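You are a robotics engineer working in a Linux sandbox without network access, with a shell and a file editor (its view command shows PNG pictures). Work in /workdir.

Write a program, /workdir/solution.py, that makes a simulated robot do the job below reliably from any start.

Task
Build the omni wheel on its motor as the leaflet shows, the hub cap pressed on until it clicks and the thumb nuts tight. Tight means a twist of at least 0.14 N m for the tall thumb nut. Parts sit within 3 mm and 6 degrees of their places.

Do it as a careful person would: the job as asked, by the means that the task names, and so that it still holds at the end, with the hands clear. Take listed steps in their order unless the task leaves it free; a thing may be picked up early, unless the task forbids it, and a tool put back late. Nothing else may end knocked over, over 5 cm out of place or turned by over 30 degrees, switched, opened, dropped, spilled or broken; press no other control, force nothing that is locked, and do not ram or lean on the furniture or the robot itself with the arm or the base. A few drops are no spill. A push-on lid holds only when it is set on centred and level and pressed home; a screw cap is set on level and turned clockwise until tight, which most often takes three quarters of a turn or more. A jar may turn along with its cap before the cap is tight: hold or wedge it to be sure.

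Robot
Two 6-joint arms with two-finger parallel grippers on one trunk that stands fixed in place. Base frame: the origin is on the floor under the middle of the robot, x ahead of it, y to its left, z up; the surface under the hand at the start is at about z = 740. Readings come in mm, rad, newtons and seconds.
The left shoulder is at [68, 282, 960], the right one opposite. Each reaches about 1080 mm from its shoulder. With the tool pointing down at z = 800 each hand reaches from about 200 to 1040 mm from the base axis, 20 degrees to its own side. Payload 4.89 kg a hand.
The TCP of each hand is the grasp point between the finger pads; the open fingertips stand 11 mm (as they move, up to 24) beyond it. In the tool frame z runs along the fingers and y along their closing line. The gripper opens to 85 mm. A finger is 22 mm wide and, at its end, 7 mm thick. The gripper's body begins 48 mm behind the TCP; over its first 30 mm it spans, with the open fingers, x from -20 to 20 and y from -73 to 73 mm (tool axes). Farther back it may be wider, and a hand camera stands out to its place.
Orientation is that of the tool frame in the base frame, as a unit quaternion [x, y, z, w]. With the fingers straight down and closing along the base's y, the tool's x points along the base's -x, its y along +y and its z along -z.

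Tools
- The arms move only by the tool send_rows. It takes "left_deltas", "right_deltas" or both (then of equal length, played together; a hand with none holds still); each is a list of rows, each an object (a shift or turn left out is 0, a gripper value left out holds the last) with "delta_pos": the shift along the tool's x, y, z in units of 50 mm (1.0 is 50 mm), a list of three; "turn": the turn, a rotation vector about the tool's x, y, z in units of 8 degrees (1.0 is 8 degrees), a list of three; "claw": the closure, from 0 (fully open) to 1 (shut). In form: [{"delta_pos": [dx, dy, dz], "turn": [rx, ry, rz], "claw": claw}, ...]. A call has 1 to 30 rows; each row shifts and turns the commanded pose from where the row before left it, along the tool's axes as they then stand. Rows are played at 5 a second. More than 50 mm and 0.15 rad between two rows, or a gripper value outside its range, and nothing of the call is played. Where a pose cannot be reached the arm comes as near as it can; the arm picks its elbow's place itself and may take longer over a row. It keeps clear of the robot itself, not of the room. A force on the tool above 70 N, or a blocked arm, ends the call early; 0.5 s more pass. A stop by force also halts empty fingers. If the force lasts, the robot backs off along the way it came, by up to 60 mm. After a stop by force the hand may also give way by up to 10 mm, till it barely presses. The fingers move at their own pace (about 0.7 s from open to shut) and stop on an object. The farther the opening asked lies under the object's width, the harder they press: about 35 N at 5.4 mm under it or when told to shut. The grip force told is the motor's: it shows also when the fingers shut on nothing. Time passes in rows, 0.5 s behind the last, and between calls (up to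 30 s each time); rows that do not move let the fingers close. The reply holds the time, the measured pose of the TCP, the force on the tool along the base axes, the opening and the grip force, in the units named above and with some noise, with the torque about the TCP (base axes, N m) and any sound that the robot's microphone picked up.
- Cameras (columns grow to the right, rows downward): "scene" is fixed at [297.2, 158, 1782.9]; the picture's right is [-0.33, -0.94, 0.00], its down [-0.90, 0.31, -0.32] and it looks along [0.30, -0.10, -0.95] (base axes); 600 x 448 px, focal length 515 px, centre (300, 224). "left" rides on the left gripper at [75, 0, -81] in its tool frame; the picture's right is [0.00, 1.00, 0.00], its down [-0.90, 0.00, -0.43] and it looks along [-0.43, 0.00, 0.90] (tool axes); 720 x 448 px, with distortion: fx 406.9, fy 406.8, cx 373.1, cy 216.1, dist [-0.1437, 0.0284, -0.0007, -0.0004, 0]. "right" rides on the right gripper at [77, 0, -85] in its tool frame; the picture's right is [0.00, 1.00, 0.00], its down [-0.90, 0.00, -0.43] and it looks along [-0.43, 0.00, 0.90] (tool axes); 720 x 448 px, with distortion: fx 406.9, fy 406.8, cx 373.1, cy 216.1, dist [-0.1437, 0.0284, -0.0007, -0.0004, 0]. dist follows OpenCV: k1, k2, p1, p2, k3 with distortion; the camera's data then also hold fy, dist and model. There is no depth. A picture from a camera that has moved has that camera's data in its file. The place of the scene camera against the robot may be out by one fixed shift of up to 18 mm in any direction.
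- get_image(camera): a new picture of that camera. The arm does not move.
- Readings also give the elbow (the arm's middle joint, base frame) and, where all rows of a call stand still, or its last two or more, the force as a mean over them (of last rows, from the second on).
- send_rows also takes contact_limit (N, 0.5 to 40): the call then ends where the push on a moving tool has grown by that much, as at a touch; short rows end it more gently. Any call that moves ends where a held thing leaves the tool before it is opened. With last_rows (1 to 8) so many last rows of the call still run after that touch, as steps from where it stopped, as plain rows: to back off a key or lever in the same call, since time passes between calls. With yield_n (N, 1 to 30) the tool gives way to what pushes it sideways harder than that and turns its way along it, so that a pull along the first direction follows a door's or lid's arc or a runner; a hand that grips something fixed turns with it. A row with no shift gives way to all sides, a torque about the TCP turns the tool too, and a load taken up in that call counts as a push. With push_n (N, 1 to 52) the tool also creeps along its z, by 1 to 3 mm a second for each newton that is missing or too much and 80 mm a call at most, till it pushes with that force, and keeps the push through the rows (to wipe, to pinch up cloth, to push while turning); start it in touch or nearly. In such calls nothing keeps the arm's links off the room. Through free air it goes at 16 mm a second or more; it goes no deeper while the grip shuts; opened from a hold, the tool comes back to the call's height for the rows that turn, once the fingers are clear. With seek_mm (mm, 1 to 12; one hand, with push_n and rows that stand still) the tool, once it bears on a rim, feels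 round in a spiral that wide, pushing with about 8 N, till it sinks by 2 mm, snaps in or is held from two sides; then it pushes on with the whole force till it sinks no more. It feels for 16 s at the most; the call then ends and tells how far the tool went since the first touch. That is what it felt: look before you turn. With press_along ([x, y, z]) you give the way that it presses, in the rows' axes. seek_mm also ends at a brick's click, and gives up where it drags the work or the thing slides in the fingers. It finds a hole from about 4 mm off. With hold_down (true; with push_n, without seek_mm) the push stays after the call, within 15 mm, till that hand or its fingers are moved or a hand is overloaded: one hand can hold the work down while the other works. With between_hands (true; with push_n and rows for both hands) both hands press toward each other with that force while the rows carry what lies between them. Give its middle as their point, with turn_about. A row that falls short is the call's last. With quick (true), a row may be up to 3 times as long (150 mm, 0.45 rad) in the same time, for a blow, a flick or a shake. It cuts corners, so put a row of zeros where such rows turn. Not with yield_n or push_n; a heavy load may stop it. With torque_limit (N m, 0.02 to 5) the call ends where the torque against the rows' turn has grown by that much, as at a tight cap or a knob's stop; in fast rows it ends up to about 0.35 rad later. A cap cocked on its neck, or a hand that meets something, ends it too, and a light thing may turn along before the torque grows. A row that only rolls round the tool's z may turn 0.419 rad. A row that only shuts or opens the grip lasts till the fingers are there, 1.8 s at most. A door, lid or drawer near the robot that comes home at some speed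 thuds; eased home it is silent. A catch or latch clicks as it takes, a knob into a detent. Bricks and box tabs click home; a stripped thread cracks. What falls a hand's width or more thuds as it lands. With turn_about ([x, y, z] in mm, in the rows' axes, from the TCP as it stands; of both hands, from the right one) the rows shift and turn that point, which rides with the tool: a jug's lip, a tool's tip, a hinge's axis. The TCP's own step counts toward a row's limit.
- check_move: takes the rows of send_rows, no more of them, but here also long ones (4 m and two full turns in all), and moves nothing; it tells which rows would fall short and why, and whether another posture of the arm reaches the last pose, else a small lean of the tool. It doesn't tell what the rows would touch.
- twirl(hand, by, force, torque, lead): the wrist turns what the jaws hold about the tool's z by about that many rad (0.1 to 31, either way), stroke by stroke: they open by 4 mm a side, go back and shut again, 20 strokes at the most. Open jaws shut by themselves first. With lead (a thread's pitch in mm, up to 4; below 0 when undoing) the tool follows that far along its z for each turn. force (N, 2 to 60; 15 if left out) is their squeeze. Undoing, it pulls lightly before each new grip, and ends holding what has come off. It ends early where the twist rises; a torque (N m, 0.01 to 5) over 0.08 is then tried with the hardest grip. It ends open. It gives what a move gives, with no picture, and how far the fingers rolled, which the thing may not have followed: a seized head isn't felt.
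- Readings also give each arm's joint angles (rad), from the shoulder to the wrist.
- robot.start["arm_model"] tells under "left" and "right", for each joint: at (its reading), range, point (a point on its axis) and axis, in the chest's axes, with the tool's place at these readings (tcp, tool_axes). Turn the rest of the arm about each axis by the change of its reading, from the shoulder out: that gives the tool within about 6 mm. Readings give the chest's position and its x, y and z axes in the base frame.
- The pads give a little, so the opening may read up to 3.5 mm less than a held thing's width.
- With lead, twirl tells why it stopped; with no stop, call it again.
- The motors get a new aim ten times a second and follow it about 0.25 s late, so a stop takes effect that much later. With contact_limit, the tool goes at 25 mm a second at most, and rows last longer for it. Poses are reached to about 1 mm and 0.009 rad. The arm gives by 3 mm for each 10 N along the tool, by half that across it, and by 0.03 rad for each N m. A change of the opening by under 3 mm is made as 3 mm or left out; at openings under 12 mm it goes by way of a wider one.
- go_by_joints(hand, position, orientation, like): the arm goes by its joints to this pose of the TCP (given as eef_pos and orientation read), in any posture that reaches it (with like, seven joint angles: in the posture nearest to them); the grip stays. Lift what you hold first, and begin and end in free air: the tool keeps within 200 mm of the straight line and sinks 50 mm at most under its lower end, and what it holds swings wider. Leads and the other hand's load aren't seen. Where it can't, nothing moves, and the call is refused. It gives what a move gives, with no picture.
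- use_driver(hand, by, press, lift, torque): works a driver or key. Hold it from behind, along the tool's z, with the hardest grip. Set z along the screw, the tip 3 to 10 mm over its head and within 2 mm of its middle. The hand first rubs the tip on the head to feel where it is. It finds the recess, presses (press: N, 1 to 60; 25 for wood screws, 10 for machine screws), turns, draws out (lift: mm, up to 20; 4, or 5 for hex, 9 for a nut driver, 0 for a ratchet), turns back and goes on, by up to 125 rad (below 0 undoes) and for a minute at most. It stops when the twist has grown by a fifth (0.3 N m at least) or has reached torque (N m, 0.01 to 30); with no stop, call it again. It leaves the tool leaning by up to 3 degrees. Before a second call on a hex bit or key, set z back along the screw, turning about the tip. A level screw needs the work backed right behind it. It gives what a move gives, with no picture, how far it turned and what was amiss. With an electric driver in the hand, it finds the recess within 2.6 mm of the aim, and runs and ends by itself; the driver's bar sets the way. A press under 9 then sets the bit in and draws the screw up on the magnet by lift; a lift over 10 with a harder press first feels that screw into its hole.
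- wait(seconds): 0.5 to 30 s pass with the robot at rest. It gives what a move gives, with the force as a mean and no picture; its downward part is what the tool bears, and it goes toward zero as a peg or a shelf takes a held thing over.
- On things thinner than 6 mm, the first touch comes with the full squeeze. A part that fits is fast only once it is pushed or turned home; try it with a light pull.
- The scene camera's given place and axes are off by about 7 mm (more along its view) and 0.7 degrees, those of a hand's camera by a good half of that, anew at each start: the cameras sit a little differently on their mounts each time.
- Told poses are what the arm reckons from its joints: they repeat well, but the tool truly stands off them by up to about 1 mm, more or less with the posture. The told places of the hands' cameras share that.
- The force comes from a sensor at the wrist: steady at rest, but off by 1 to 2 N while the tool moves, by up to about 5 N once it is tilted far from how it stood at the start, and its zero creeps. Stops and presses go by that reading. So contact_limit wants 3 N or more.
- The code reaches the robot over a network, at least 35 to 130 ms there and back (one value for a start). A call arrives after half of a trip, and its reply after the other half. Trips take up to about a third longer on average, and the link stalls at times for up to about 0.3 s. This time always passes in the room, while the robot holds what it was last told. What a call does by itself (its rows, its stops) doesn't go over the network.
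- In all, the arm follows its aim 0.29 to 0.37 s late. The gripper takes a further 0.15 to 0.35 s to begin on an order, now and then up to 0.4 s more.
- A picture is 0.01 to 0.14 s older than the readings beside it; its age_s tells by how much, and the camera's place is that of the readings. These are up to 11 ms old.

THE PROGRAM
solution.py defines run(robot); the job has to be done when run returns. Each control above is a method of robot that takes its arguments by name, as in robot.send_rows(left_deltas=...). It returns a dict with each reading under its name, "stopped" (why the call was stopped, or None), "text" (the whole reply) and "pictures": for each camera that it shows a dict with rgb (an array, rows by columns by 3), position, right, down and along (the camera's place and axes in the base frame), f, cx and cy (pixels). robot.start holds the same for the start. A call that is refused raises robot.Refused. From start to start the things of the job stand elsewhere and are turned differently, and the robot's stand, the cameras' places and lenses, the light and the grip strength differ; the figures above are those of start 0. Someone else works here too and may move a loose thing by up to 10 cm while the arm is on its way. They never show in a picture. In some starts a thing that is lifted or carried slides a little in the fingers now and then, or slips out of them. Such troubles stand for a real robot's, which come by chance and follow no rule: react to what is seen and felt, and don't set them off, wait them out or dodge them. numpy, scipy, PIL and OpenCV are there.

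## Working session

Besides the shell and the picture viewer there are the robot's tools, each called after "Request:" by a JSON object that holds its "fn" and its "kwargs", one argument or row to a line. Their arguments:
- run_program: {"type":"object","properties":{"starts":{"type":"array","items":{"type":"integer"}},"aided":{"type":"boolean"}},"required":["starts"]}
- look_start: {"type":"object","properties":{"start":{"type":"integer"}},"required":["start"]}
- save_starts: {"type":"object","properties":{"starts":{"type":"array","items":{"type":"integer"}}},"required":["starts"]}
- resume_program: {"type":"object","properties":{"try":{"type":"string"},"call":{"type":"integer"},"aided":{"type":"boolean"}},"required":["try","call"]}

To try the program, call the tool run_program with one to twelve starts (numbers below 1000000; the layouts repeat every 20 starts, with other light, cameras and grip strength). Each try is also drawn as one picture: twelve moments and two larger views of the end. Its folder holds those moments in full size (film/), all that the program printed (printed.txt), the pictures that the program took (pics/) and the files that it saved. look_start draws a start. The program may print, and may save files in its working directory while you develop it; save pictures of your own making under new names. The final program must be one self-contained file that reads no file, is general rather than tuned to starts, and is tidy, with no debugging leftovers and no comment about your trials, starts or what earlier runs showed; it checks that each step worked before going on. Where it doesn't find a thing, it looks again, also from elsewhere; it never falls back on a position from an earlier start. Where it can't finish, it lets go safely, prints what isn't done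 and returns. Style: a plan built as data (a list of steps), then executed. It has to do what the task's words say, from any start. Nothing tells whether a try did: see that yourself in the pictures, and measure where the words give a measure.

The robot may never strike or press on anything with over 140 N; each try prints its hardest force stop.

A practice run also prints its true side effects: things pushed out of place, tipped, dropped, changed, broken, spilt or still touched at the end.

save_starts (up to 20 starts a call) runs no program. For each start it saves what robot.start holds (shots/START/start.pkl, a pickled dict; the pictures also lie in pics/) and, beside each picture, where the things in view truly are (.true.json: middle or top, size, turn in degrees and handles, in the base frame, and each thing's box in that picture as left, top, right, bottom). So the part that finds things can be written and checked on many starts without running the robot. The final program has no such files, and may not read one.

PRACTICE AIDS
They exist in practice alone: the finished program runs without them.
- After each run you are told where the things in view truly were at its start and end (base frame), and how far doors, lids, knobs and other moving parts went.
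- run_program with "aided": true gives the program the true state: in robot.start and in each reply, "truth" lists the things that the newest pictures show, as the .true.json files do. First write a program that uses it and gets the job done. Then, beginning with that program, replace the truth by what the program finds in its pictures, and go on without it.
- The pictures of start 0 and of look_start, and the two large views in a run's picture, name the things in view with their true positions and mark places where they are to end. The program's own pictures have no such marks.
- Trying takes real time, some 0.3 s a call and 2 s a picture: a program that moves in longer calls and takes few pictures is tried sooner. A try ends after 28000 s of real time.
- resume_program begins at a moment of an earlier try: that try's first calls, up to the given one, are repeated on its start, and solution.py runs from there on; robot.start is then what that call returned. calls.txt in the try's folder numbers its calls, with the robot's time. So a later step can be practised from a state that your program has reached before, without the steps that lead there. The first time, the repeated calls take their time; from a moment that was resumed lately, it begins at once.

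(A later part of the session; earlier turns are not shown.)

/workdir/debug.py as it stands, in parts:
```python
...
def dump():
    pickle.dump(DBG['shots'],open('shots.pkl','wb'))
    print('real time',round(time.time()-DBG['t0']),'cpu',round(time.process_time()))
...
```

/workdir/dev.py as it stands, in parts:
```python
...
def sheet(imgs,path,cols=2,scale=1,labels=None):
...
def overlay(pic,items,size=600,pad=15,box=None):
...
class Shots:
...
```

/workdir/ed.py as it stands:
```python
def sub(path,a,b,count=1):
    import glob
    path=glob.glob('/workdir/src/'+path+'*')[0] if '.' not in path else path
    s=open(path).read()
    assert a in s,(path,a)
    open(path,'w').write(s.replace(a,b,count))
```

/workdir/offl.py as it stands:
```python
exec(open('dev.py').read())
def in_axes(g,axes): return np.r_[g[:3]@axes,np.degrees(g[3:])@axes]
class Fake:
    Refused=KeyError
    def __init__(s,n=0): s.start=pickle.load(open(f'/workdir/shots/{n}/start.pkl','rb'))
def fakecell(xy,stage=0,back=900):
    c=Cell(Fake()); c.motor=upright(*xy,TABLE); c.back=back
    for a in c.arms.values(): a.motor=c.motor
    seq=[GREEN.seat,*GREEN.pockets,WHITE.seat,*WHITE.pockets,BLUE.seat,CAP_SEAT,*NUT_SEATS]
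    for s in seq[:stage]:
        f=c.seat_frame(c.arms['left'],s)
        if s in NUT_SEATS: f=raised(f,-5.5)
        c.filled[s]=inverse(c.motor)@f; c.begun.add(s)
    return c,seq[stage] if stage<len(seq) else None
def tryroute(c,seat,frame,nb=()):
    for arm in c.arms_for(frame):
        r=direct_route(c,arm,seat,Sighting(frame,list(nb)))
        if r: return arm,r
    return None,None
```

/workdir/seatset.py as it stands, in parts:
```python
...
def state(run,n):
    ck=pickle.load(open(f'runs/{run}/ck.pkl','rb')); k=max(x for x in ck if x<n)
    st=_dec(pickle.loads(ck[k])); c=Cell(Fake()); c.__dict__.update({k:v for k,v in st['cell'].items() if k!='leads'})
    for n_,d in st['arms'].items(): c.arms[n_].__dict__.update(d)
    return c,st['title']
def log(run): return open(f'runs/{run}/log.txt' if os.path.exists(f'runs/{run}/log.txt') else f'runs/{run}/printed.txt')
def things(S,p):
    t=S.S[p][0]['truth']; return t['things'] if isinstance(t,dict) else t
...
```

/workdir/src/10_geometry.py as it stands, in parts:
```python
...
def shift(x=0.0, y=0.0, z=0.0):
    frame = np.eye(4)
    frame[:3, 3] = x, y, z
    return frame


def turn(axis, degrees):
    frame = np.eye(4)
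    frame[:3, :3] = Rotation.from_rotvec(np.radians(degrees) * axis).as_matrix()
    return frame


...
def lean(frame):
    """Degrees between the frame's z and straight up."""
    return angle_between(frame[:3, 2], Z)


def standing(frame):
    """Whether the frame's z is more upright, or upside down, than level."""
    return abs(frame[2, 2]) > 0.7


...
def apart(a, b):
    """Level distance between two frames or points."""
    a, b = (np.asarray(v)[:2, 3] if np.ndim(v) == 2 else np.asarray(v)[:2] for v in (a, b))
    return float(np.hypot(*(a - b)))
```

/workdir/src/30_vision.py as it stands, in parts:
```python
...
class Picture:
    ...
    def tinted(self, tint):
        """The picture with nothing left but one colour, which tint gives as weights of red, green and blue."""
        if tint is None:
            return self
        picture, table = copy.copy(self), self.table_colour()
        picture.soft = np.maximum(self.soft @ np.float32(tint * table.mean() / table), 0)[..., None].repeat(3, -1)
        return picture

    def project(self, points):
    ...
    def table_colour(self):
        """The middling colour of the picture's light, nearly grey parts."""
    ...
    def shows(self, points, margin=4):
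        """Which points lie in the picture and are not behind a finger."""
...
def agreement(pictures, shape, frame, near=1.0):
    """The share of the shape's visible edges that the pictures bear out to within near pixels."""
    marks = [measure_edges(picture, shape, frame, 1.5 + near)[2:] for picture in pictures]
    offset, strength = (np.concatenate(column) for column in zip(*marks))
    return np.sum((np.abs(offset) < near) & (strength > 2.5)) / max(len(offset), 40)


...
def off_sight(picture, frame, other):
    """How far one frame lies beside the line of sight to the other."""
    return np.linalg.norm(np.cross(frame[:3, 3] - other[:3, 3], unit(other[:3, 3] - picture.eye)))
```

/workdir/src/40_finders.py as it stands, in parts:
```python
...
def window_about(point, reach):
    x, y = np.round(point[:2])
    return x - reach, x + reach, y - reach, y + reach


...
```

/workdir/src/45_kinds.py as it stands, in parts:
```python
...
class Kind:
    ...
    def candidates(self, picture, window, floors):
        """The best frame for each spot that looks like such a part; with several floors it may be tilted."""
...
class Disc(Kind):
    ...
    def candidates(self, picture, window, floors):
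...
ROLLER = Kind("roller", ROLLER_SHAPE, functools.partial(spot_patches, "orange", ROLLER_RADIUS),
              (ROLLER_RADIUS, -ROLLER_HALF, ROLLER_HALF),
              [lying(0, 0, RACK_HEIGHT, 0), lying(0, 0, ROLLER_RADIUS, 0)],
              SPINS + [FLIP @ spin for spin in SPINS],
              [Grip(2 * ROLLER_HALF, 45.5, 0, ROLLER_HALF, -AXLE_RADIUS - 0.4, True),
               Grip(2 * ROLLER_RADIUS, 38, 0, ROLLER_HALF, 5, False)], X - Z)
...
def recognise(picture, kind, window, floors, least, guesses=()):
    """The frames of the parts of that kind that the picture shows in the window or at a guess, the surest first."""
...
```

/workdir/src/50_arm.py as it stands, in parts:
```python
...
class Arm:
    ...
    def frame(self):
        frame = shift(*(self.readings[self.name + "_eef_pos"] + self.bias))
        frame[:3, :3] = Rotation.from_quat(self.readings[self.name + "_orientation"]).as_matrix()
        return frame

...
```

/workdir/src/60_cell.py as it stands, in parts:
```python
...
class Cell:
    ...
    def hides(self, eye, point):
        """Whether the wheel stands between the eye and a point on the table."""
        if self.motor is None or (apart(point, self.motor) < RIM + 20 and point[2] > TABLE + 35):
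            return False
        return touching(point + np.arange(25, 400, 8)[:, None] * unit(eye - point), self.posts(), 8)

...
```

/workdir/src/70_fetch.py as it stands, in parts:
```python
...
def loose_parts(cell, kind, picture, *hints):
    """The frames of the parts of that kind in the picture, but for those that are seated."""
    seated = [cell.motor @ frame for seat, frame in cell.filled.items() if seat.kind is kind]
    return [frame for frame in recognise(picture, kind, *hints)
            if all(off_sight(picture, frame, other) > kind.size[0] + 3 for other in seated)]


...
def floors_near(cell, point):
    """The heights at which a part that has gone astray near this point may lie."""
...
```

```bash
cd /workdir && cat runs/020_start89/log.txt | cut -c1-330
```

```text
[c483 p-1 t0] == next: lay upper roller 5
[c484 p-1 t1023] move right 5 start err [0. 0. 0. 0. 0. 0.] goal [ 400. -560. 1020.  180.    0.  180.] miss [-0.54 -0.18  0.7  -0.11  0.    0.23] [-0.76 -0.33  0.    2.16  1.83  1.57 -0.77]
[c485 p-1 t1026] move left 10 start err [0. 0. 0. 0. 0. 0.] goal [363.43  68.29 830.99 180.     0.   130.78] miss [ 0.06  0.25 -0.09  0.26  0.01  0.19] [ 0.57  0.22  0.    2.22  2.44  1.57 -0.29]
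[c486 p0 t1026] examine roller [368.  63. 740.] False []
[c487 p0 t1030] move left 15 start err [ 0.03  0.13 -0.05  0.13  0.    0.1 ] goal [759.28 221.91 830.99 180.     0.   164.18] miss [ 0.02 -0.06  0.91  0.08 -0.24 -0.28] [ 0.09  0.72  0.    1.41  2.13  1.57 -0.19]
[c488 p1 t1030] examine roller [766. 220. 740.] False [(([759.4, 221.5, 752.9]), 0.98)]
[c488 p1 t1030] route 2.26 grasp [ 759.39  221.51  778.98 -180.      0.    172.26] place [ 573.51  -12.61  852.97 -179.87   -0.09 -120.7 ] lean 0.0 0.16
[c490 p1 t1034] move left 6 start err [ 0.01 -0.03  0.45  0.04 -0.12 -0.14] goal [ 759.39  221.51  810.98 -180.      0.    172.26] miss [ 0.11  0.44  0.62  0.23 -0.13 -0.05] [ 0.09  0.74  0.    1.42  2.17  1.57 -0.04]
[c492 p1 t1038] at grasp [-0.41 -0.04 -0.22] [ 0.4 -0.5  0.1] back [ 0.  0. 32.]
[c493 p1 t1040] gripped 38.1 35.7 [ 0.4 -0.7  0.2]
[c494 p1 t1041] move left 1 start err [ 0.41  0.04  0.65  0.23 -0.13 -0.05] goal [ 759.39  221.51  810.65 -180.      0.    172.26] miss [ 0.31  0.14  0.45  0.23 -0.13 -0.05] [ 0.09  0.75  0.    1.42  2.17  1.57 -0.04]
[c495 p1 t1045] move left 13 start err [ 0.31  0.14  0.45  0.23 -0.13 -0.05] goal [ 573.51  -12.61  878.97 -179.87   -0.09 -120.7 ] miss [ 1.19 -0.84  8.13  0.2  -0.04  0.19] [0.5  0.54 0.   1.55 2.1  1.57 1.54]
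[c495 p1 t1045] !! TROUBLE lay upper roller 5 the left arm fell short
[c497 p1 t1050] move left 13 start err [ 0.1  -0.5  -0.4  -0.2  -0.11 -0.  ] goal [759.8  221.55 803.3  179.76   0.1  172.2 ] miss [-0.2  -0.6  -8.2  -0.11  0.01  0.11] [ 0.09  0.77  0.    1.42  2.2   1.57 -0.04]
[c497 p1 t1050] !! TROUBLE empty the hands the left arm fell short
[c499 p1 t1053] move left 5 start err [0. 0. 0. 0. 0. 0.] goal [759.8  221.55 803.3  179.76   0.1  172.2 ] miss [-0.4   0.2   0.3  -0.11  0.01 -0.35] [ 0.09  0.76  0.    1.42  2.18  1.57 -0.05]
[c500 p1 t1056]    >> send_rows stopped in row 15 (left hand): touch
[c502 p1 t1059] move left 1 start err [0. 0. 0. 0. 0. 0.] goal [760.   221.75 793.2  179.88   0.11 171.85] miss [ 0.   0.1 -0.2  0.   0.   0. ] [ 0.09  0.77  0.    1.42  2.2   1.57 -0.05]
[c503 p1 t1062] move left 7 start err [ 0.   0.1 -0.2  0.   0.   0. ] goal [727.84 230.66 898.08 180.     0.   164.17] miss [-0.44  0.08 -0.38 -0.11  0.02  0.2 ] [ 0.08  0.57  0.    1.47  2.04  1.57 -0.19]
[c505 p2 t1063] examine roller [759.42 221.71 752.94] True [(([761.9, 222.1, 752.2]), 0.99)]
[c505 p2 t1063] route 2.36 grasp [ 761.9   222.1   778.21 -179.95    0.    172.48] place [573.51 -12.61 852.97 179.87   0.09  59.3 ] lean 0.05 0.16
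[c507 p2 t1068] move left 7 start err [-0.22  0.04 -0.19 -0.06  0.01  0.1 ] goal [ 761.9   222.1   810.21 -179.95    0.    172.48] miss [ 0.1  -0.16 -0.21 -0.04  0.23 -0.04] [ 0.09  0.75  0.    1.4   2.15  1.57 -0.04]
[c509 p2 t1071] at grasp [-0.3  -0.24 -0.09] [ 0.1 -1.1 -0.3] back [ 0.  0. 32.]
[c510 p2 t1073] gripped 38.1 35.7 [-0.3 -0.6 -0.2]
[c511 p2 t1075] move left 1 start err [ 0.25  0.32  0.29 -0.14  0.12 -0.02] goal [ 761.95  222.02  809.91 -179.91   -0.11  172.45] miss [-0.25  0.12  0.39 -0.02  0.11 -0.02] [ 0.09  0.75  0.    1.41  2.15  1.57 -0.04]
[c512 p2 t1080] move left 20 start err [-0.25  0.12  0.39 -0.02  0.11 -0.02] goal [573.51 -12.61 878.97 179.87   0.09  59.3 ] miss [ 0.99 -0.44  7.33  0.4   0.08  0.03] [ 0.5   0.55  0.    1.55  2.09  1.57 -1.61]
[c512 p2 t1080] !! TROUBLE lay upper roller 5 the left arm fell short
[c514 p2 t1086] move left 20 start err [ 0.1  0.1 -0.1  0.   0.   0. ] goal [ 762.2   222.35  802.2  -179.76   -0.21  172.43] miss [-0.6  -0.2  -8.   -0.14 -0.34  0.12] [ 0.09  0.77  0.    1.42  2.19  1.56 -0.04]
[c514 p2 t1086] !! TROUBLE empty the hands the left arm fell short
[c516 p2 t1089] move left 5 start err [0. 0. 0. 0. 0. 0.] goal [ 762.2   222.35  802.2  -179.76   -0.21  172.43] miss [ 0.3   0.1  -0.4  -0.35 -0.09  0.12] [ 0.09  0.76  0.    1.41  2.17  1.56 -0.04]
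[c517 p2 t1092]    >> send_rows stopped in row 15 (left hand): touch
[c519 p2 t1095] move left 1 start err [ 0.    0.1   0.   -0.11  0.01  0.  ] goal [ 762.4   222.15  791.8  -179.54   -0.08  172.55] miss [-0.4   0.3   0.3  -0.12 -0.11  0.  ] [ 0.09  0.78  0.    1.42  2.19  1.56 -0.04]
[c519 p2 t1095] GAVE UP lay upper roller 5
[c520 p2 t1099] move left 17 start err [-0.4   0.3   0.3  -0.12 -0.11  0.  ] goal [ 400.  560. 1020.  180.    0.  180.] miss [ 1.5   0.45  2.3   0.34  0.34 -0.23] [-0.76 -0.33  0.    2.15  1.83  1.58 -0.76]
```

```bash
cd /workdir && cat > tmp/f1.py <<'EOF'
exec(open('seatset.py').read())
ims=[]
for run,ps in (('019_start89',[94,98,99]),('019_start85',[83,84,85])):
    S=Shots(run)
    for p in ps:
        ims.append(S[p].rgb[::-1,::-1])
        print(run,p,[(t['name'],t['centre'],{k:v for k,v in t.items() if k not in('name','centre','box','size')}) for t in things(S,p) or [] if 'roller' in t['name'] and t['centre'][2]>828])
sheet(ims,'tmp/v.png',cols=2)
EOF
python3 tmp/f1.py; sed -n '/c474 p82/,/c694 p152/p' runs/019_start85/log.txt | grep -v "sweep\|relay to" | cut -c1-260 | head -70
```

```text
019_start89 94 [('wheel roller', [572.0, -12.0, 832.0], {'yaw': 141.0, 'tilt': 122, 'foot_top_z': [807.0, 858.0]})]
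019_start89 98 [('wheel roller', [572.0, -12.0, 832.0], {'yaw': 145.0, 'tilt': 119, 'foot_top_z': [806.0, 858.0]})]
019_start89 99 [('wheel roller', [572.0, -12.0, 832.0], {'yaw': 145.0, 'tilt': 119, 'foot_top_z': [806.0, 858.0]})]
019_start85 83 [('wheel roller', [638.0, -17.0, 835.0], {'yaw': -49.0, 'tilt': 107, 'foot_top_z': [812.0, 857.0]})]
019_start85 84 [('wheel roller', [638.0, -17.0, 835.0], {'yaw': -49.0, 'tilt': 107, 'foot_top_z': [812.0, 857.0]})]
019_start85 85 [('wheel roller', [638.0, -17.0, 835.0], {'yaw': -49.0, 'tilt': 107, 'foot_top_z': [812.0, 857.0]})]
[c474 p82 t947] !! DROP roller [  30.28  -54.45  144.78 -111.95   89.74  -82.53]
[c475 p82 t951] !! TROUBLE lay upper roller 6 the roller slipped
[c480 p83 t963] examine roller [635.5  -14.74 840.55] True [(([635.3, -18. , 833.9]), 0.74)]
[c482 p84 t972] two views [ 636.22  -17.15  831.48   -0.45   84.73 -143.28] -142.83 [0.77 0.45] [0.59 0.61]
[c484 p85 t974] examine roller [635.26 -17.97 833.87] True []
[c511 p97 t1047] examine roller [657.28 -99.48 752.95] False []
[c520 p101 t1066] examine roller [605.2   39.7  785.54] True [(([638. , -17.7, 834.3]), 0.73)]
[c522 p102 t1075] examine roller [638.03 -17.65 834.32] True [(([637.4, -16.8, 834.9]), 0.88), (([667.2, -47.9, 757.8]), 0.6)]
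[c524 p103 t1082] two views [ 636.98  -16.6   835.76 -176.31   80.08 -134.93] 41.32 [0.82 0.55] [0.69 0.68]
[c524 p103 t1082] route 12.83 grasp [ 640.34  -13.64  861.41 -170.1     0.    131.32] place [ 635.3   -14.26  853.18 -179.98    0.09  119.39] lean 9.9 0.09
[c528 p103 t1091] at grasp [-0.44  0.13 -0.09] [-0.9  0.1  1.2] back [ 0.  0. 32.]
[c529 p103 t1093] gripped 38.9 35.1 [2.8 0.5 1.9]
[c532 p104 t1097] in hand 0.88 [-0.67 -0.72  1.19  0.07 -8.91  0.05] width 38.9
[c532 p104 t1097] wheel [ 0.45  0.08 -0.03  0.   -0.   -0.48] 0.93
[c536 p104 t1102] settled [-0.1  -0.44 -0.24]
[c537 p104 t1105]    >> send_rows stopped in row 13 (left hand): touch
[c537 p104 t1105] down [0.16 0.9  7.94] [-0.5  0.6  1.4] -0.15
[c539 p105 t1107] in hand 0.81 [-0.77 -0.1   1.11  0.13  9.19  0.03] width 38.9
[c539 p105 t1107] wheel [ 0.7  -0.03 -0.1   0.01  0.   -0.47] 0.91
[c547 p105 t1117] settled [ 0.37  0.29 -0.4 ]
[c548 p105 t1120]    >> send_rows stopped in row 12 (left hand): touch
[c548 p105 t1120] down [-0.03  0.66  7.9 ] [0.4 0.4 1.1] -0.07
[c550 p106 t1121] in hand 0.84 [-0.44  0.12  0.56  0.09  9.04  0.06] width 38.9
[c550 p106 t1121] wheel [ 0.38  0.27  0.   -0.   -0.   -0.47] 0.92
[c555 p106 t1128] settled [ 0.28  0.07 -0.29]
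[c556 p106 t1130]    >> send_rows stopped in row 11 (left hand): touch
[c556 p106 t1130] down [0.42 0.18 8.49] [-0.1  0.4  1.1] -0.1
[c558 p107 t1132] in hand 0.81 [-0.42 -0.16  0.73  0.07  8.88  0.08] width 38.9
[c558 p107 t1132] wheel [ 0.44 -0.1  -0.05  0.    0.   -0.46] 0.89
[c566 p107 t1142] settled [-0.31  0.67  0.14]
[c567 p107 t1145]    >> send_rows stopped in row 15 (left hand): touch
[c567 p107 t1145] down [0.43 0.46 5.67] [-0.2 -0.2  1.3] -0.19
[c569 p108 t1147] in hand 0.86 [-0.35 -0.02  0.35  0.13 -8.59 -0.04] width 38.9
[c569 p108 t1147] wheel [ 0.47  0.03 -0.07  0.    0.   -0.48] 0.92
[c571 p108 t1150] settled [0.11 0.12 0.05]
[c572 p108 t1153]    >> send_rows stopped in row 14 (left hand): touch
[c572 p108 t1153] down [-0.55  0.36  6.56] [0.2 0.5 0.4] -0.15
[c574 p109 t1155] in hand 0.87 [-0.07 -0.2   0.18  0.14  9.27 -0.01] width 38.9
[c574 p109 t1155] wheel [ 0.47  0.02 -0.   -0.   -0.   -0.4 ] 0.91
[c579 p109 t1161] settled [-0.38  0.17  0.06]
[c580 p109 t1163]    >> send_rows stopped in row 8 (left hand): touch
[c580 p109 t1163] down [ 0.63  0.36 10.45] [-0.6 -0.3  1.3] -0.06
[c582 p110 t1164] in hand 0.91 [-0.21  0.25  0.31  0.17  0.43 -0.04] width 38.9
[c582 p110 t1164] wheel [ 0.57  0.15 -0.03  0.   -0.   -0.41] 0.92
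[c583 p110 t1166] settled [ 0.01  0.02 -0.4 ]
[c584 p110 t1169]    >> send_rows stopped in row 12 (left hand): touch
[c584 p110 t1169] down [-0.29  0.12  8.31] [-0.6 -0.4  1.6] 0.01
[c586 p111 t1171] in hand 0.9 [-0.05  0.2  -0.17  0.12 -0.12  0.03] width 38.9
[c586 p111 t1171] wheel [ 0.79  0.02  0.05 -0.   -0.01 -0.43] 0.91
[c587 p111 t1173] settled [-0.29  0.33 -0.31]
[c588 p111 t1177]    >> send_rows stopped in row 17 (left hand): touch
[c588 p111 t1177] down [ 1.02 -0.79  3.51] [ 0.2 -1.1  1.1] -0.01
[c589 p111 t1178] !! TROUBLE lay upper roller 6 the roller does not go in
[c592 p111 t1185]    >> send_rows stopped in row 14 (left hand): touch
[c597 p112 t1192] seated roller False [-0.85 -0.42 -0.15] 1.01 0.5
[c599 p113 t1195] seated roller False [-0.25 -0.15 -0.06] 1.32 0.41
[c602 p114 t1204] examine roller [637.67 -16.84 834.85] True []
[c628 p126 t1276] examine roller [655.41 -95.03 757.8 ] False []
[c637 p130 t1295] examine roller [605.2   39.7  785.54] True [(([639. , -18.5, 832.8]), 0.93)]
[c639 p131 t1306] examine roller [639.04 -18.53 832.82] True [(([637.7, -16.7, 835.2]), 0.88), (([667.1, -49.1, 757.8]), 0.58)]
[c641 p132 t1314] two views [ 637.71  -16.72  835.26 -173.86   74.04 -136.26] 37.36 [0.91 0.92] [0.92 0.92]
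[c645 p135 t1319] route 10.75 grasp [637.71 -16.72 855.34 180.     0.   180.  ] place [415.   160.   773.02 180.     0.   165.  ] lean 0.0 0.0
[c649 p135 t1336] at grasp [-0.47 -0.55 -0.36] [ 1.  -1.   0.2] back [ 0.  0. 32.]
[c650 p135 t1338] gripped 30.0 35.6 [-3.   8.4  5.1]
[c652 p135 t1344] !! TROUBLE lay upper roller 6 the roller slipped
[c655 p135 t1350]    >> send_rows stopped in row 8 (left hand): touch
[c660 p136 t1362] examine roller [637.66 -12.38 835.32] True []
[c692 p151 t1443] examine roller [605.2   39.7  785.54] True [(([669.2, -50.7, 778.9]), 0.75)]
[c694 p152 t1453] examine roller [669.2  -50.68 778.95] True []
```

View /workdir/tmp/v.png

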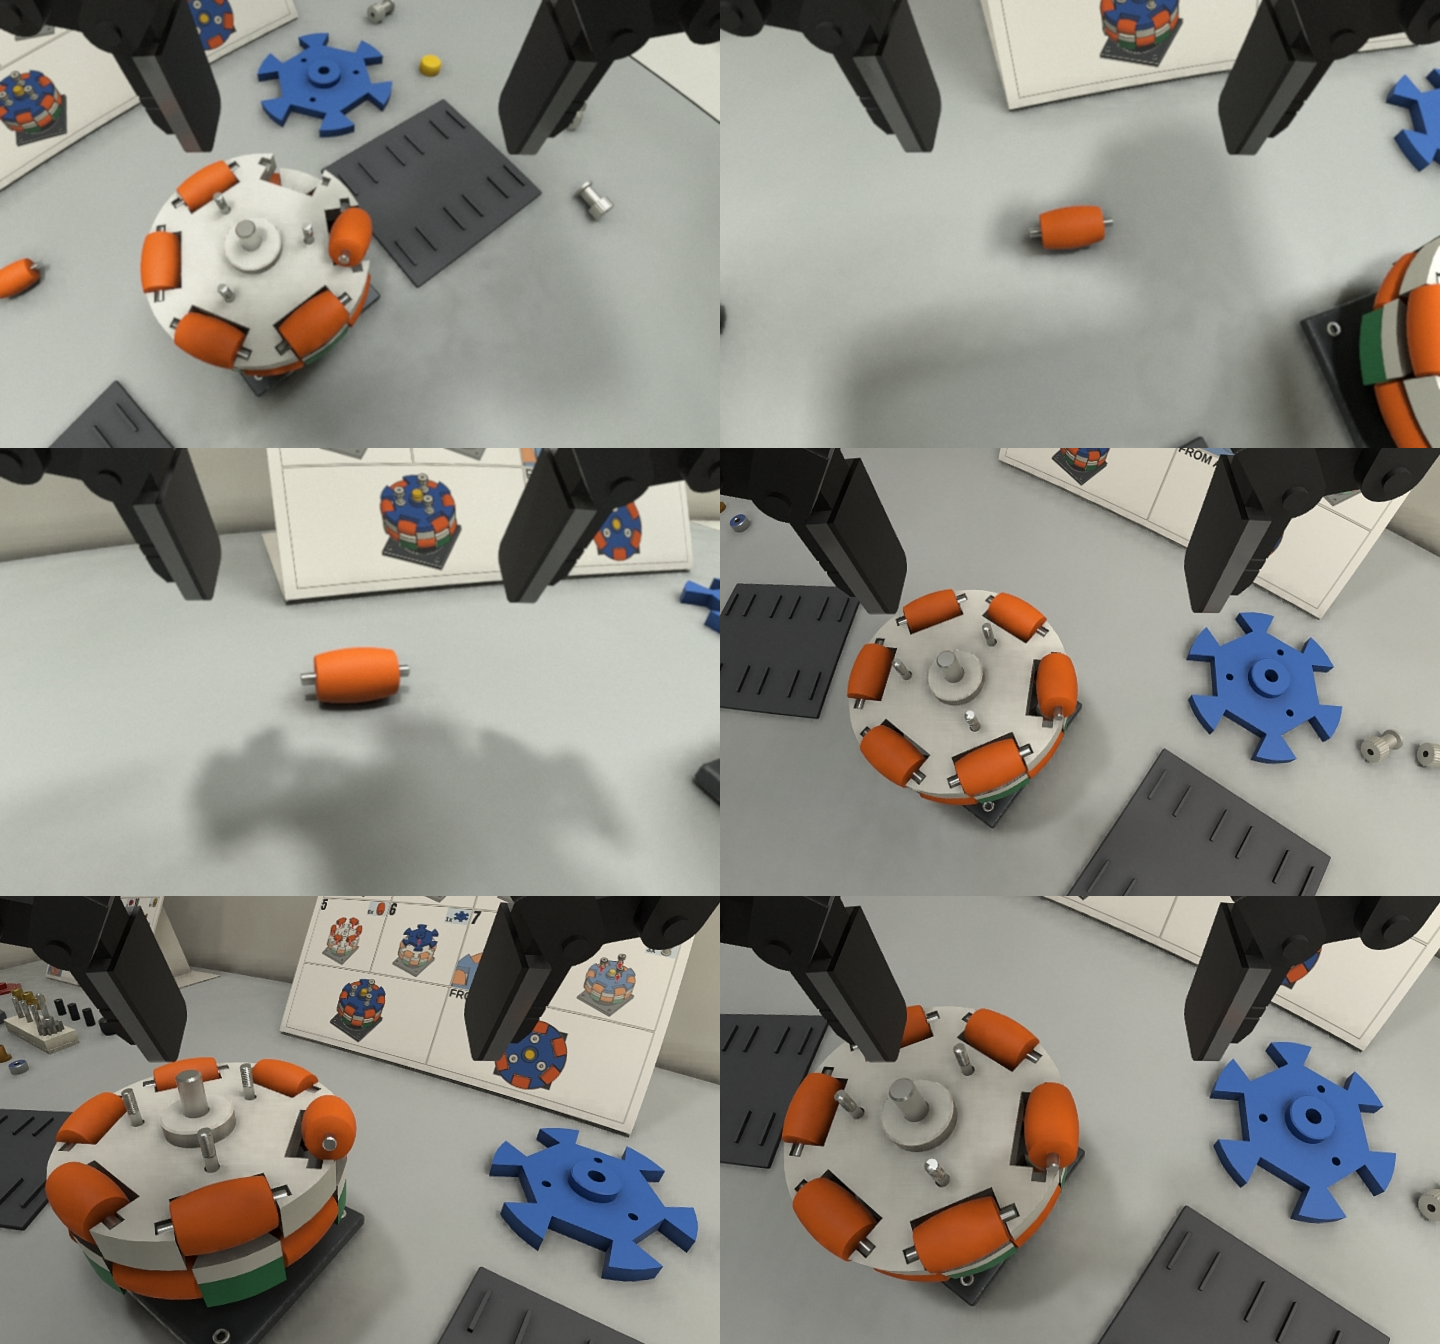

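```bash
cd /workdir && cp -r src src_old5 && cat > tmp/f2.py <<'EOF'
exec(open('seatset.py').read())
import sys
# cases: pictures taken for an astray roller lead where truth shows a loose roller above the table
cases_=[]
for d in sorted(glob.glob('runs/01[5-9]_*')):
    run=os.path.basename(d)
    if not os.path.exists(d+'/log.txt') or not os.path.exists(d+'/shots.pkl'): continue
    S=Shots(run)
    for l in log(run):
        m=re.match(r'\[c(\d+) p(\d+) t\d+\] examine roller \[(.*?)\] True (.*)',l)
        if not m: continue
        p=int(m[2]); th=things(S,p)
        if not th: continue
        point=np.array(m[3].split(),float)
        c,title=state(run,int(m[1]))
        seated=[(c.motor@f)[:3,3] for s,f in c.filled.items() if s.kind is ROLLER]
        loose=[t for t in th if 'roller' in t['name'] and all(np.linalg.norm(np.array(t['centre'])-s)>4 for s in seated) and apart(np.array(t['centre']),point)<130 and (t['centre'][2]>760 or t['centre'][2]<756)]
        for t in loose: cases_.append((run,int(m[1]),p,point,t,m[4]))
pickle.dump(cases_,open('tmp/astray.pkl','wb'))
print(len(cases_))
for run,n,p,point,t,res in cases_:
    if t['centre'][2]>756: print(run,p,t['centre'],t.get('yaw'),t.get('tilt'),res[:90])
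EOF
python3 tmp/f2.py
```

```text
122
016_start41 25 [555.0, 203.0, 800.0] 90.0 90 [(([518.3, 297.6, 756.6]), 0.92), (([595.9, 323.5, 759.8]), 0.9), (([499.5, 350.9, 758.8])
016_start41 33 [502.0, 171.0, 800.0] 150.0 90 [(([501.3, 172.5, 803.5]), 0.9), (([517.9, 297.1, 757.9]), 0.92), (([566.9,  20.4, 798.1])
016_start41 65 [586.0, 199.0, 836.0] -128.0 70 [(([588.2, 198.2, 833.1]), 0.93)]
016_start41 84 [524.0, 87.0, 827.0] -119.0 90 []
016_start46 39 [690.0, 145.0, 816.0] -55.0 90 [(([691.2, 145.6, 814.6]), 0.97)]
016_start46 40 [690.0, 145.0, 816.0] -55.0 90 [(([691. , 145.2, 816. ]), 0.95)]
016_start47 72 [559.0, 66.0, 844.0] 61.0 90 [(([559.2,  65.4, 843.3]), 0.95)]
016_start47 73 [559.0, 66.0, 844.0] 61.0 90 [(([559.6,  65.3, 842.7]), 0.92)]
016_start48 44 [501.0, -41.0, 800.0] 30.0 90 [(([500.5, -41. , 800.8]), 0.99), (([425.1, 108.1, 757.5]), 0.96), (([493.6, -85.7, 752.7]
016_start48 60 [580.0, 13.0, 816.0] -107.0 90 [(([579.7,  12. , 815.8]), 0.93)]
016_start52 21 [659.0, 172.0, 800.0] -150.0 90 [(([586.1, 301.6, 760.4]), 1.0), (([662.1, 171. , 791.9]), 0.81)]
019_start80 62 [600.0, 91.0, 843.0] -18.0 90 [(([737.7, 180.7, 752.1]), 0.88)]
019_start80 70 [600.0, 90.0, 843.0] -17.0 90 [(([600. ,  90. , 843.4]), 0.82), (([713.6, 180.5, 749.9]), 0.93)]
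019_start80 71 [600.0, 90.0, 843.0] -17.0 90 [(([600.3,  90.1, 843.2]), 0.97), (([457.3,  32. , 757.2]), 0.93), (([714. , 180.8, 750.5]
019_start82 18 [608.0, 121.0, 800.0] -150.0 90 [(([617.2, 114.8, 781.3]), 0.79), (([584.3, -17.1, 808. ]), 0.82)]
019_start82 20 [608.0, 121.0, 800.0] -150.0 90 [(([611.8, 119.5, 793.9]), 0.74)]
019_start82 55 [612.0, 48.0, 843.0] 24.0 92 [(([612.7,  47.9, 842.1]), 0.94)]
019_start85 83 [638.0, -17.0, 835.0] -49.0 107 [(([635.3, -18. , 833.9]), 0.74)]
019_start85 85 [638.0, -17.0, 835.0] -49.0 107 []
019_start85 101 [638.0, -17.0, 835.0] -49.0 107 [(([638. , -17.7, 834.3]), 0.73)]
019_start85 102 [638.0, -17.0, 835.0] -49.0 107 [(([637.4, -16.8, 834.9]), 0.88), (([667.2, -47.9, 757.8]), 0.6)]
019_start85 114 [637.0, -17.0, 835.0] -48.0 105 []
019_start85 130 [637.0, -17.0, 835.0] -48.0 105 [(([639. , -18.5, 832.8]), 0.93)]
019_start85 131 [637.0, -17.0, 835.0] -48.0 105 [(([637.7, -16.7, 835.2]), 0.88), (([667.1, -49.1, 757.8]), 0.58)]
019_start85 136 [634.0, -21.0, 833.0] -93.0 126 []
019_start85 151 [634.0, -21.0, 833.0] -93.0 126 [(([669.2, -50.7, 778.9]), 0.75)]
019_start85 152 [634.0, -21.0, 833.0] -93.0 126 []
019_start89 94 [572.0, -12.0, 832.0] 141.0 122 []
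019_start89 100 [572.0, -12.0, 832.0] 145.0 119 [(([572.7, -13.3, 829.7]), 0.85), (([724.9,  99.1, 749.2]), 0.99)]
019_start90 37 [709.0, 159.0, 800.0] -30.0 90 [(([710.4, 157.4, 797. ]), 0.86)]
019_start90 39 [709.0, 159.0, 800.0] -30.0 90 [(([709.2, 157.7, 799.6]), 0.87)]
019_start90 41 [709.0, 159.0, 800.0] -30.0 90 [(([709.4, 157.4, 799. ]), 0.89)]
019_start93 60 [575.0, 94.0, 834.0] -60.0 74 [(([573.8,  94.3, 833.4]), 0.82)]
019_start93 62 [575.0, 94.0, 834.0] -60.0 74 [(([574.2,  94.6, 833.9]), 0.9)]
019_start97 28 [601.0, 60.0, 800.0] 29.0 90 [(([654.1, -88.4, 757.6]), 0.93), (([570.6, -79. , 757.6]), 0.95), (([600.1,  59.3, 799.3]
```

```bash
cd /workdir && cat > tmp/f3.py <<'EOF'
exec(open('seatset.py').read())
import sys
def note(*a): pass
cases_=pickle.load(open('tmp/astray.pkl','rb'))
SS={}; t0=time.time(); rows=[]
for run,n,p,point,t,res in cases_:
    if len(sys.argv)>1 and t['centre'][2]<757: continue
    S=SS.setdefault(run,None) or Shots(run); SS[run]=S
    pic=S[p]; c,title=state(run,n)
    ctr=np.array(t['centre'])
    if not pic.shows(ctr[None])[0] or (ctr[2]<757 and c.hides(pic.eye,ctr)): continue
    fr=loose_parts(c,ROLLER,pic,window_about(point,140),floors_near(c,point),0.55,())
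    T=shift(*ctr)
    near=[f for f in fr if off_sight(pic,f,T)<8]
    if near:
        f=near[0]; tilt=t.get('tilt',90)
        e=np.linalg.norm(f[:3,3]-ctr); le=abs(abs(lean(f)-90)-abs(tilt-90))
        rows.append((1,e,le))
        if ctr[2]>757 or e>6 or le>8: print(run,p,ctr,tilt,'err %.1f lean %.0f share %.2f'%(e,lean(f),agreement([pic.tinted(ROLLER.tint)],ROLLER.shape,f)),'n',len(fr))
    else: rows.append((0,np.nan,np.nan)); print(run,p,ctr,t.get('tilt'),'MISSED','n',len(fr))
rows=np.array(rows); print(len(rows),'found',rows[:,0].sum(),'med err',np.nanmedian(rows[:,1]),'>5mm',(rows[:,1]>5).sum(),'lean>8',(rows[:,2]>8).sum(),'time',(time.time()-t0)/len(rows))
EOF
python3 tmp/f3.py
```

```text
016_start41 25 [555. 203. 800.] 90 err 3.8 lean 92 share 0.70 n 4
016_start41 33 [502. 171. 800.] 90 err 3.8 lean 86 share 0.92 n 4
016_start41 65 [586. 199. 836.] 70 err 3.7 lean 70 share 0.93 n 1
016_start41 84 [524.  87. 827.] 90 MISSED n 0
016_start46 39 [690. 145. 816.] 90 err 1.9 lean 90 share 0.78 n 1
016_start46 40 [690. 145. 816.] 90 err 1.0 lean 90 share 0.84 n 1
016_start47 72 [559.  66. 844.] 90 err 0.9 lean 90 share 0.96 n 1
016_start47 73 [559.  66. 844.] 90 err 1.6 lean 89 share 0.94 n 1
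016_start48 44 [501. -41. 800.] 90 err 0.9 lean 91 share 0.99 n 4
016_start48 53 [530. -92. 753.] 90 err 6.3 lean 90 share 0.71 n 5
016_start48 54 [530. -92. 753.] 90 MISSED n 2
016_start48 60 [580.  13. 816.] 90 err 1.0 lean 90 share 0.83 n 1
016_start52 21 [659. 172. 800.] 90 err 8.7 lean 93 share 0.84 n 2
019_start80 62 [600.  91. 843.] 90 MISSED n 1
019_start80 70 [600.  90. 843.] 90 err 0.4 lean 92 share 0.88 n 2
019_start80 71 [600.  90. 843.] 90 err 0.4 lean 90 share 0.99 n 3
019_start82 18 [608. 121. 800.] 90 err 21.7 lean 98 share 0.72 n 2
019_start82 20 [608. 121. 800.] 90 err 7.3 lean 94 share 0.84 n 1
019_start82 55 [612.  48. 843.] 92 err 1.1 lean 87 share 0.94 n 1
019_start85 83 [638. -17. 835.] 107 err 3.1 lean 96 share 0.69 n 1
019_start85 85 [638. -17. 835.] 107 MISSED n 0
019_start85 101 [638. -17. 835.] 107 err 0.9 lean 102 share 0.76 n 1
019_start85 102 [638. -17. 835.] 107 err 2.0 lean 90 share 0.61 n 2
019_start85 114 [637. -17. 835.] 105 MISSED n 0
019_start85 130 [637. -17. 835.] 105 err 3.4 lean 105 share 0.86 n 1
019_start85 131 [637. -17. 835.] 105 err 0.8 lean 99 share 0.71 n 2
019_start85 136 [634. -21. 833.] 126 MISSED n 0
019_start85 151 [634. -21. 833.] 126 err 71.0 lean 90 share 0.65 n 1
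019_start85 152 [634. -21. 833.] 126 MISSED n 0
019_start89 30 [649. -47. 755.] 77 err 11.3 lean 89 share 0.83 n 4
019_start89 94 [572. -12. 832.] 122 MISSED n 0
019_start89 100 [572. -12. 832.] 119 err 2.7 lean 61 share 0.92 n 2
019_start90 37 [709. 159. 800.] 90 err 3.7 lean 90 share 0.90 n 1
019_start90 39 [709. 159. 800.] 90 err 1.6 lean 91 share 0.89 n 1
019_start90 41 [709. 159. 800.] 90 err 1.9 lean 91 share 0.90 n 1
019_start93 60 [575.  94. 834.] 74 err 1.4 lean 97 share 0.82 n 1
019_start93 62 [575.  94. 834.] 74 err 1.3 lean 97 share 0.76 n 1
019_start97 28 [601.  60. 800.] 90 err 1.4 lean 89 share 0.81 n 3
105 found 97.0 med err 1.6037669318379761 >5mm 8 lean>8 7 time 5.072499350139073
```

```bash
cd /workdir && PYTHONPATH=. python3 - <<'EOF'
from ed import sub
sub('45','''        attitudes = [turn(Z, yaw) @ rest for rest in self.rests
                     for yaw in ([0] if standing(rest) else range(0, 180 if self is ROLLER else 360, 12))]
        found = []
''','''        rests, found = self.rests, []
        if len(floors) > 1 and self is ROLLER:
            rests = [rests[-1] @ turn(Y, tilt) for tilt in (0, -18, 18, -36, 36)]
        attitudes = [turn(Z, yaw) @ rest for rest in rests
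                     for yaw in ([0] if standing(rest) else range(0, 180 if self is ROLLER else 360, 12))]
''')
EOF
python3 tmp/f3.py 1
```

```text
016_start41 25 [555. 203. 800.] 90 err 1.2 lean 91 share 0.70 n 4
016_start41 33 [502. 171. 800.] 90 err 1.4 lean 88 share 0.92 n 4
016_start41 65 [586. 199. 836.] 70 err 1.2 lean 70 share 0.92 n 1
016_start41 84 [524.  87. 827.] 90 MISSED n 0
016_start46 39 [690. 145. 816.] 90 err 2.1 lean 91 share 0.80 n 1
016_start46 40 [690. 145. 816.] 90 err 1.0 lean 90 share 0.84 n 1
016_start47 72 [559.  66. 844.] 90 err 2.0 lean 89 share 0.95 n 1
016_start47 73 [559.  66. 844.] 90 err 1.0 lean 90 share 0.94 n 1
016_start48 44 [501. -41. 800.] 90 err 1.6 lean 91 share 0.99 n 4
016_start48 60 [580.  13. 816.] 90 err 3.5 lean 88 share 0.83 n 1
016_start52 21 [659. 172. 800.] 90 err 6.0 lean 93 share 0.86 n 2
019_start80 62 [600.  91. 843.] 90 MISSED n 1
019_start80 70 [600.  90. 843.] 90 err 0.5 lean 93 share 0.90 n 2
019_start80 71 [600.  90. 843.] 90 err 0.4 lean 90 share 0.99 n 3
019_start82 18 [608. 121. 800.] 90 err 4.9 lean 92 share 0.80 n 3
019_start82 20 [608. 121. 800.] 90 err 2.8 lean 90 share 0.84 n 1
019_start82 55 [612.  48. 843.] 92 err 1.6 lean 87 share 0.94 n 1
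019_start85 83 [638. -17. 835.] 107 MISSED n 0
019_start85 85 [638. -17. 835.] 107 MISSED n 0
019_start85 101 [638. -17. 835.] 107 MISSED n 1
019_start85 102 [638. -17. 835.] 107 err 0.7 lean 108 share 0.86 n 1
019_start85 114 [637. -17. 835.] 105 MISSED n 0
019_start85 130 [637. -17. 835.] 105 err 1.8 lean 102 share 0.80 n 1
019_start85 131 [637. -17. 835.] 105 err 0.8 lean 106 share 0.84 n 1
019_start85 136 [634. -21. 833.] 126 err 3.2 lean 127 share 0.87 n 2
019_start85 151 [634. -21. 833.] 126 err 0.9 lean 127 share 0.96 n 1
019_start85 152 [634. -21. 833.] 126 err 0.7 lean 127 share 0.89 n 1
019_start89 94 [572. -12. 832.] 122 err 1.0 lean 59 share 0.91 n 1
019_start89 100 [572. -12. 832.] 119 err 2.4 lean 61 share 0.91 n 2
019_start90 37 [709. 159. 800.] 90 err 3.7 lean 90 share 0.90 n 1
019_start90 39 [709. 159. 800.] 90 err 1.5 lean 91 share 0.90 n 1
019_start90 41 [709. 159. 800.] 90 err 1.9 lean 91 share 0.90 n 1
019_start93 60 [575.  94. 834.] 74 err 2.2 lean 108 share 0.90 n 1
019_start93 62 [575.  94. 834.] 74 err 1.0 lean 107 share 0.88 n 1
019_start97 28 [601.  60. 800.] 90 err 1.4 lean 89 share 0.82 n 3
35 found 29.0 med err 1.5030032414612673 >5mm 1 lean>8 0 time 9.157677037375313
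```

```bash
cd /workdir && cat > tmp/f4.py <<'EOF'
exec(open('seatset.py').read())
def note(*a): pass
cases_=pickle.load(open('tmp/astray.pkl','rb')); ims=[]; lab=[]
for run,n,p,point,t,res in cases_:
    if (run,p) not in (('019_start85',83),('019_start85',85),('019_start85',101),('019_start85',114),('019_start80',62),('016_start41',84)) or t['centre'][2]<757: continue
    pic=Shots(run)[p]; c,title=state(run,n); ctr=np.array(t['centre']); T=shift(*ctr)
    allf=ROLLER.candidates(pic,window_about(point,140),floors_near(c,point))
    near=sorted([f for f in allf if off_sight(pic,f,T)<12],key=lambda f:-agreement([pic.tinted(ROLLER.tint)],ROLLER.shape,f))
    seated=[c.motor@f for s,f in c.filled.items() if s.kind is ROLLER]
    print(run,p,[(round(agreement([pic.tinted(ROLLER.tint)],ROLLER.shape,f),2),round(float(np.linalg.norm(f[:3,3]-ctr)),1),round(min(off_sight(pic,f,o) for o in seated))) for f in near])
    uv=pic.project(ctr)
    ims.append(overlay(pic,[(ROLLER.shape,near[0] if near else T)],450,box=(*uv,150))); lab.append(f'{run} {p}')
sheet(ims,'tmp/v.png',cols=3,labels=lab)
EOF
python3 tmp/f4.py
```

```text
016_start41 84 [(np.float64(0.53), 31.0, 18), (np.float64(0.5), 10.3, 17), (np.float64(0.5), 11.0, 17), (np.float64(0.5), 11.8, 17), (np.float64(0.42), 71.4, 20), (np.float64(0.42), 56.2, 18)]
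019_start80 62 [(np.float64(0.95), 0.7, 10), (np.float64(0.86), 0.9, 10), (np.float64(0.82), 2.2, 10), (np.float64(0.79), 2.5, 10)]
019_start85 83 [(np.float64(0.81), 3.9, 15), (np.float64(0.52), 65.1, 16), (np.float64(0.44), 71.2, 22), (np.float64(0.42), 10.3, 15), (np.float64(0.42), 26.3, 12), (np.float64(0.4), 65.6, 13)]
019_start85 85 [(np.float64(0.85), 2.3, 13), (np.float64(0.85), 2.0, 13), (np.float64(0.74), 5.0, 14), (np.float64(0.41), 25.3, 11), (np.float64(0.41), 81.9, 14), (np.float64(0.38), 95.3, 16)]
019_start85 101 [(np.float64(0.56), 100.0, 49), (np.float64(0.42), 117.8, 51), (np.float64(0.16), 64.7, 47), (np.float64(0.15), 9.5, 35), (np.float64(0.13), 9.9, 36), (np.float64(0.13), 36.2, 38)]
019_start85 114 [(np.float64(0.83), 1.9, 14), (np.float64(0.82), 2.6, 14), (np.float64(0.52), 60.7, 15), (np.float64(0.46), 35.2, 12), (np.float64(0.43), 63.9, 15), (np.float64(0.42), 94.4, 15)]
```

View /workdir/tmp/v.png

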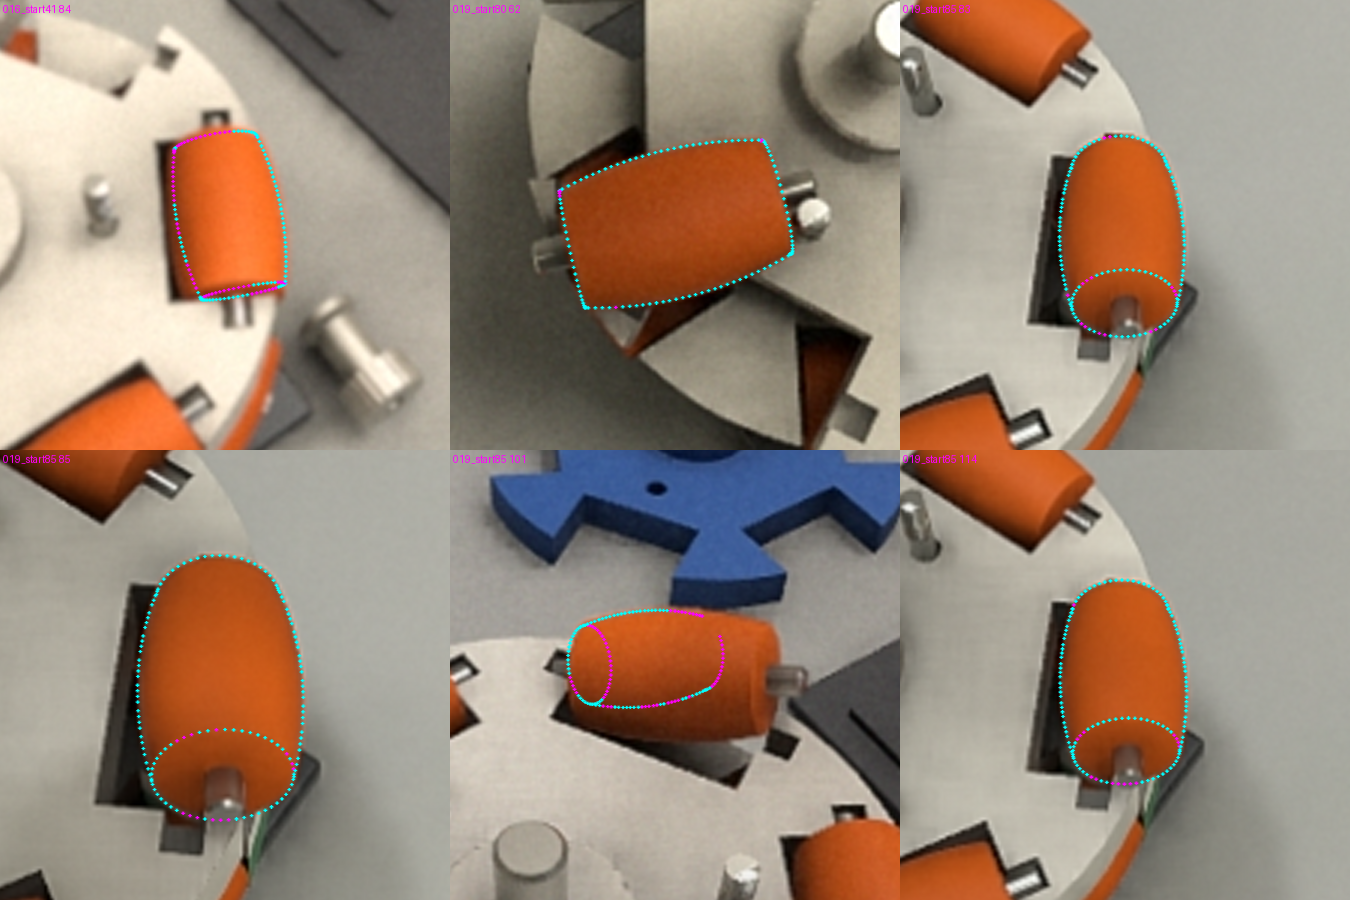

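```bash
cd /workdir && PYTHONPATH=. python3 - <<'EOF'
from ed import sub
sub('60','','') if 0 else None
sub('70','''    return [frame for frame in recognise(picture, kind, *hints)
            if all(off_sight(picture, frame, other) > kind.size[0] + 3 for other in seated)]
''','''    return [frame for frame in recognise(picture, kind, *hints) if all(
        off_sight(picture, frame, other) > kind.size[0] + 3 or frame[2, 3] > other[2, 3] + 22 for other in seated)]
''')
EOF
python3 tmp/f3.py 1 | grep -v "err [012]\.. "
cp -r src tmp/src_a
PYTHONPATH=. python3 - <<'EOF'
from ed import sub
sub('30','''        picture, table = copy.copy(self), self.table_colour()
''','''        picture, table = copy.copy(self), self.table_colour()
        vars(picture).pop("grain", None)
''')
sub('45','''        for spot in [spot for floor in floors for spot in self.spot(picture, window, floor)]:
''','''        spots = [spot for floor in floors for spot in self.spot(picture, window, floor)]
        if len(floors) > 1:
            picture = picture.tinted(self.tint)
        for spot in spots:
''')
EOF
python3 tmp/f3.py 1 | grep -v "err [012]\.. "
```

```text
016_start41 84 [524.  87. 827.] 90 MISSED n 0
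016_start48 60 [580.  13. 816.] 90 err 3.5 lean 88 share 0.83 n 1
016_start52 21 [659. 172. 800.] 90 err 6.0 lean 93 share 0.86 n 2
019_start82 18 [608. 121. 800.] 90 err 4.9 lean 92 share 0.80 n 3
019_start85 83 [638. -17. 835.] 107 err 3.9 lean 108 share 0.81 n 1
019_start85 101 [638. -17. 835.] 107 MISSED n 1
019_start85 136 [634. -21. 833.] 126 err 3.2 lean 127 share 0.87 n 2
019_start90 37 [709. 159. 800.] 90 err 3.7 lean 90 share 0.90 n 1
35 found 33.0 med err 1.6073223262312137 >5mm 1 lean>8 0 time 9.174038709912981
Still running in the background as job /tmp/bash_jobs.1000/db812fdf52b2 (pid 7106).
```

```bash
cat /tmp/bash_jobs.1000/db812fdf52b2/stdout | tail -12
```

```text
016_start41 33 [502. 171. 800.] 90 err 3.5 lean 89 share 0.97 n 4
016_start41 65 [586. 199. 836.] 70 err 4.9 lean 71 share 0.94 n 1
016_start41 84 [524.  87. 827.] 90 MISSED n 0
016_start46 39 [690. 145. 816.] 90 err 11.1 lean 76 share 0.85 n 1
016_start47 72 [559.  66. 844.] 90 err 3.2 lean 90 share 0.95 n 1
016_start48 44 [501. -41. 800.] 90 err 3.3 lean 91 share 0.99 n 5
016_start52 21 [659. 172. 800.] 90 err 11.6 lean 98 share 0.86 n 2
019_start82 18 [608. 121. 800.] 90 err 12.9 lean 106 share 0.81 n 7
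019_start82 20 [608. 121. 800.] 90 err 5.3 lean 95 share 0.85 n 1
019_start82 55 [612.  48. 843.] 92 err 4.0 lean 89 share 0.95 n 1
019_start85 136 [634. -21. 833.] 126 err 3.1 lean 128 share 0.87 n 1
35 found 34.0 med err 1.8667549395155032 >5mm 5 lean>8 3 time 9.917890058244978
```

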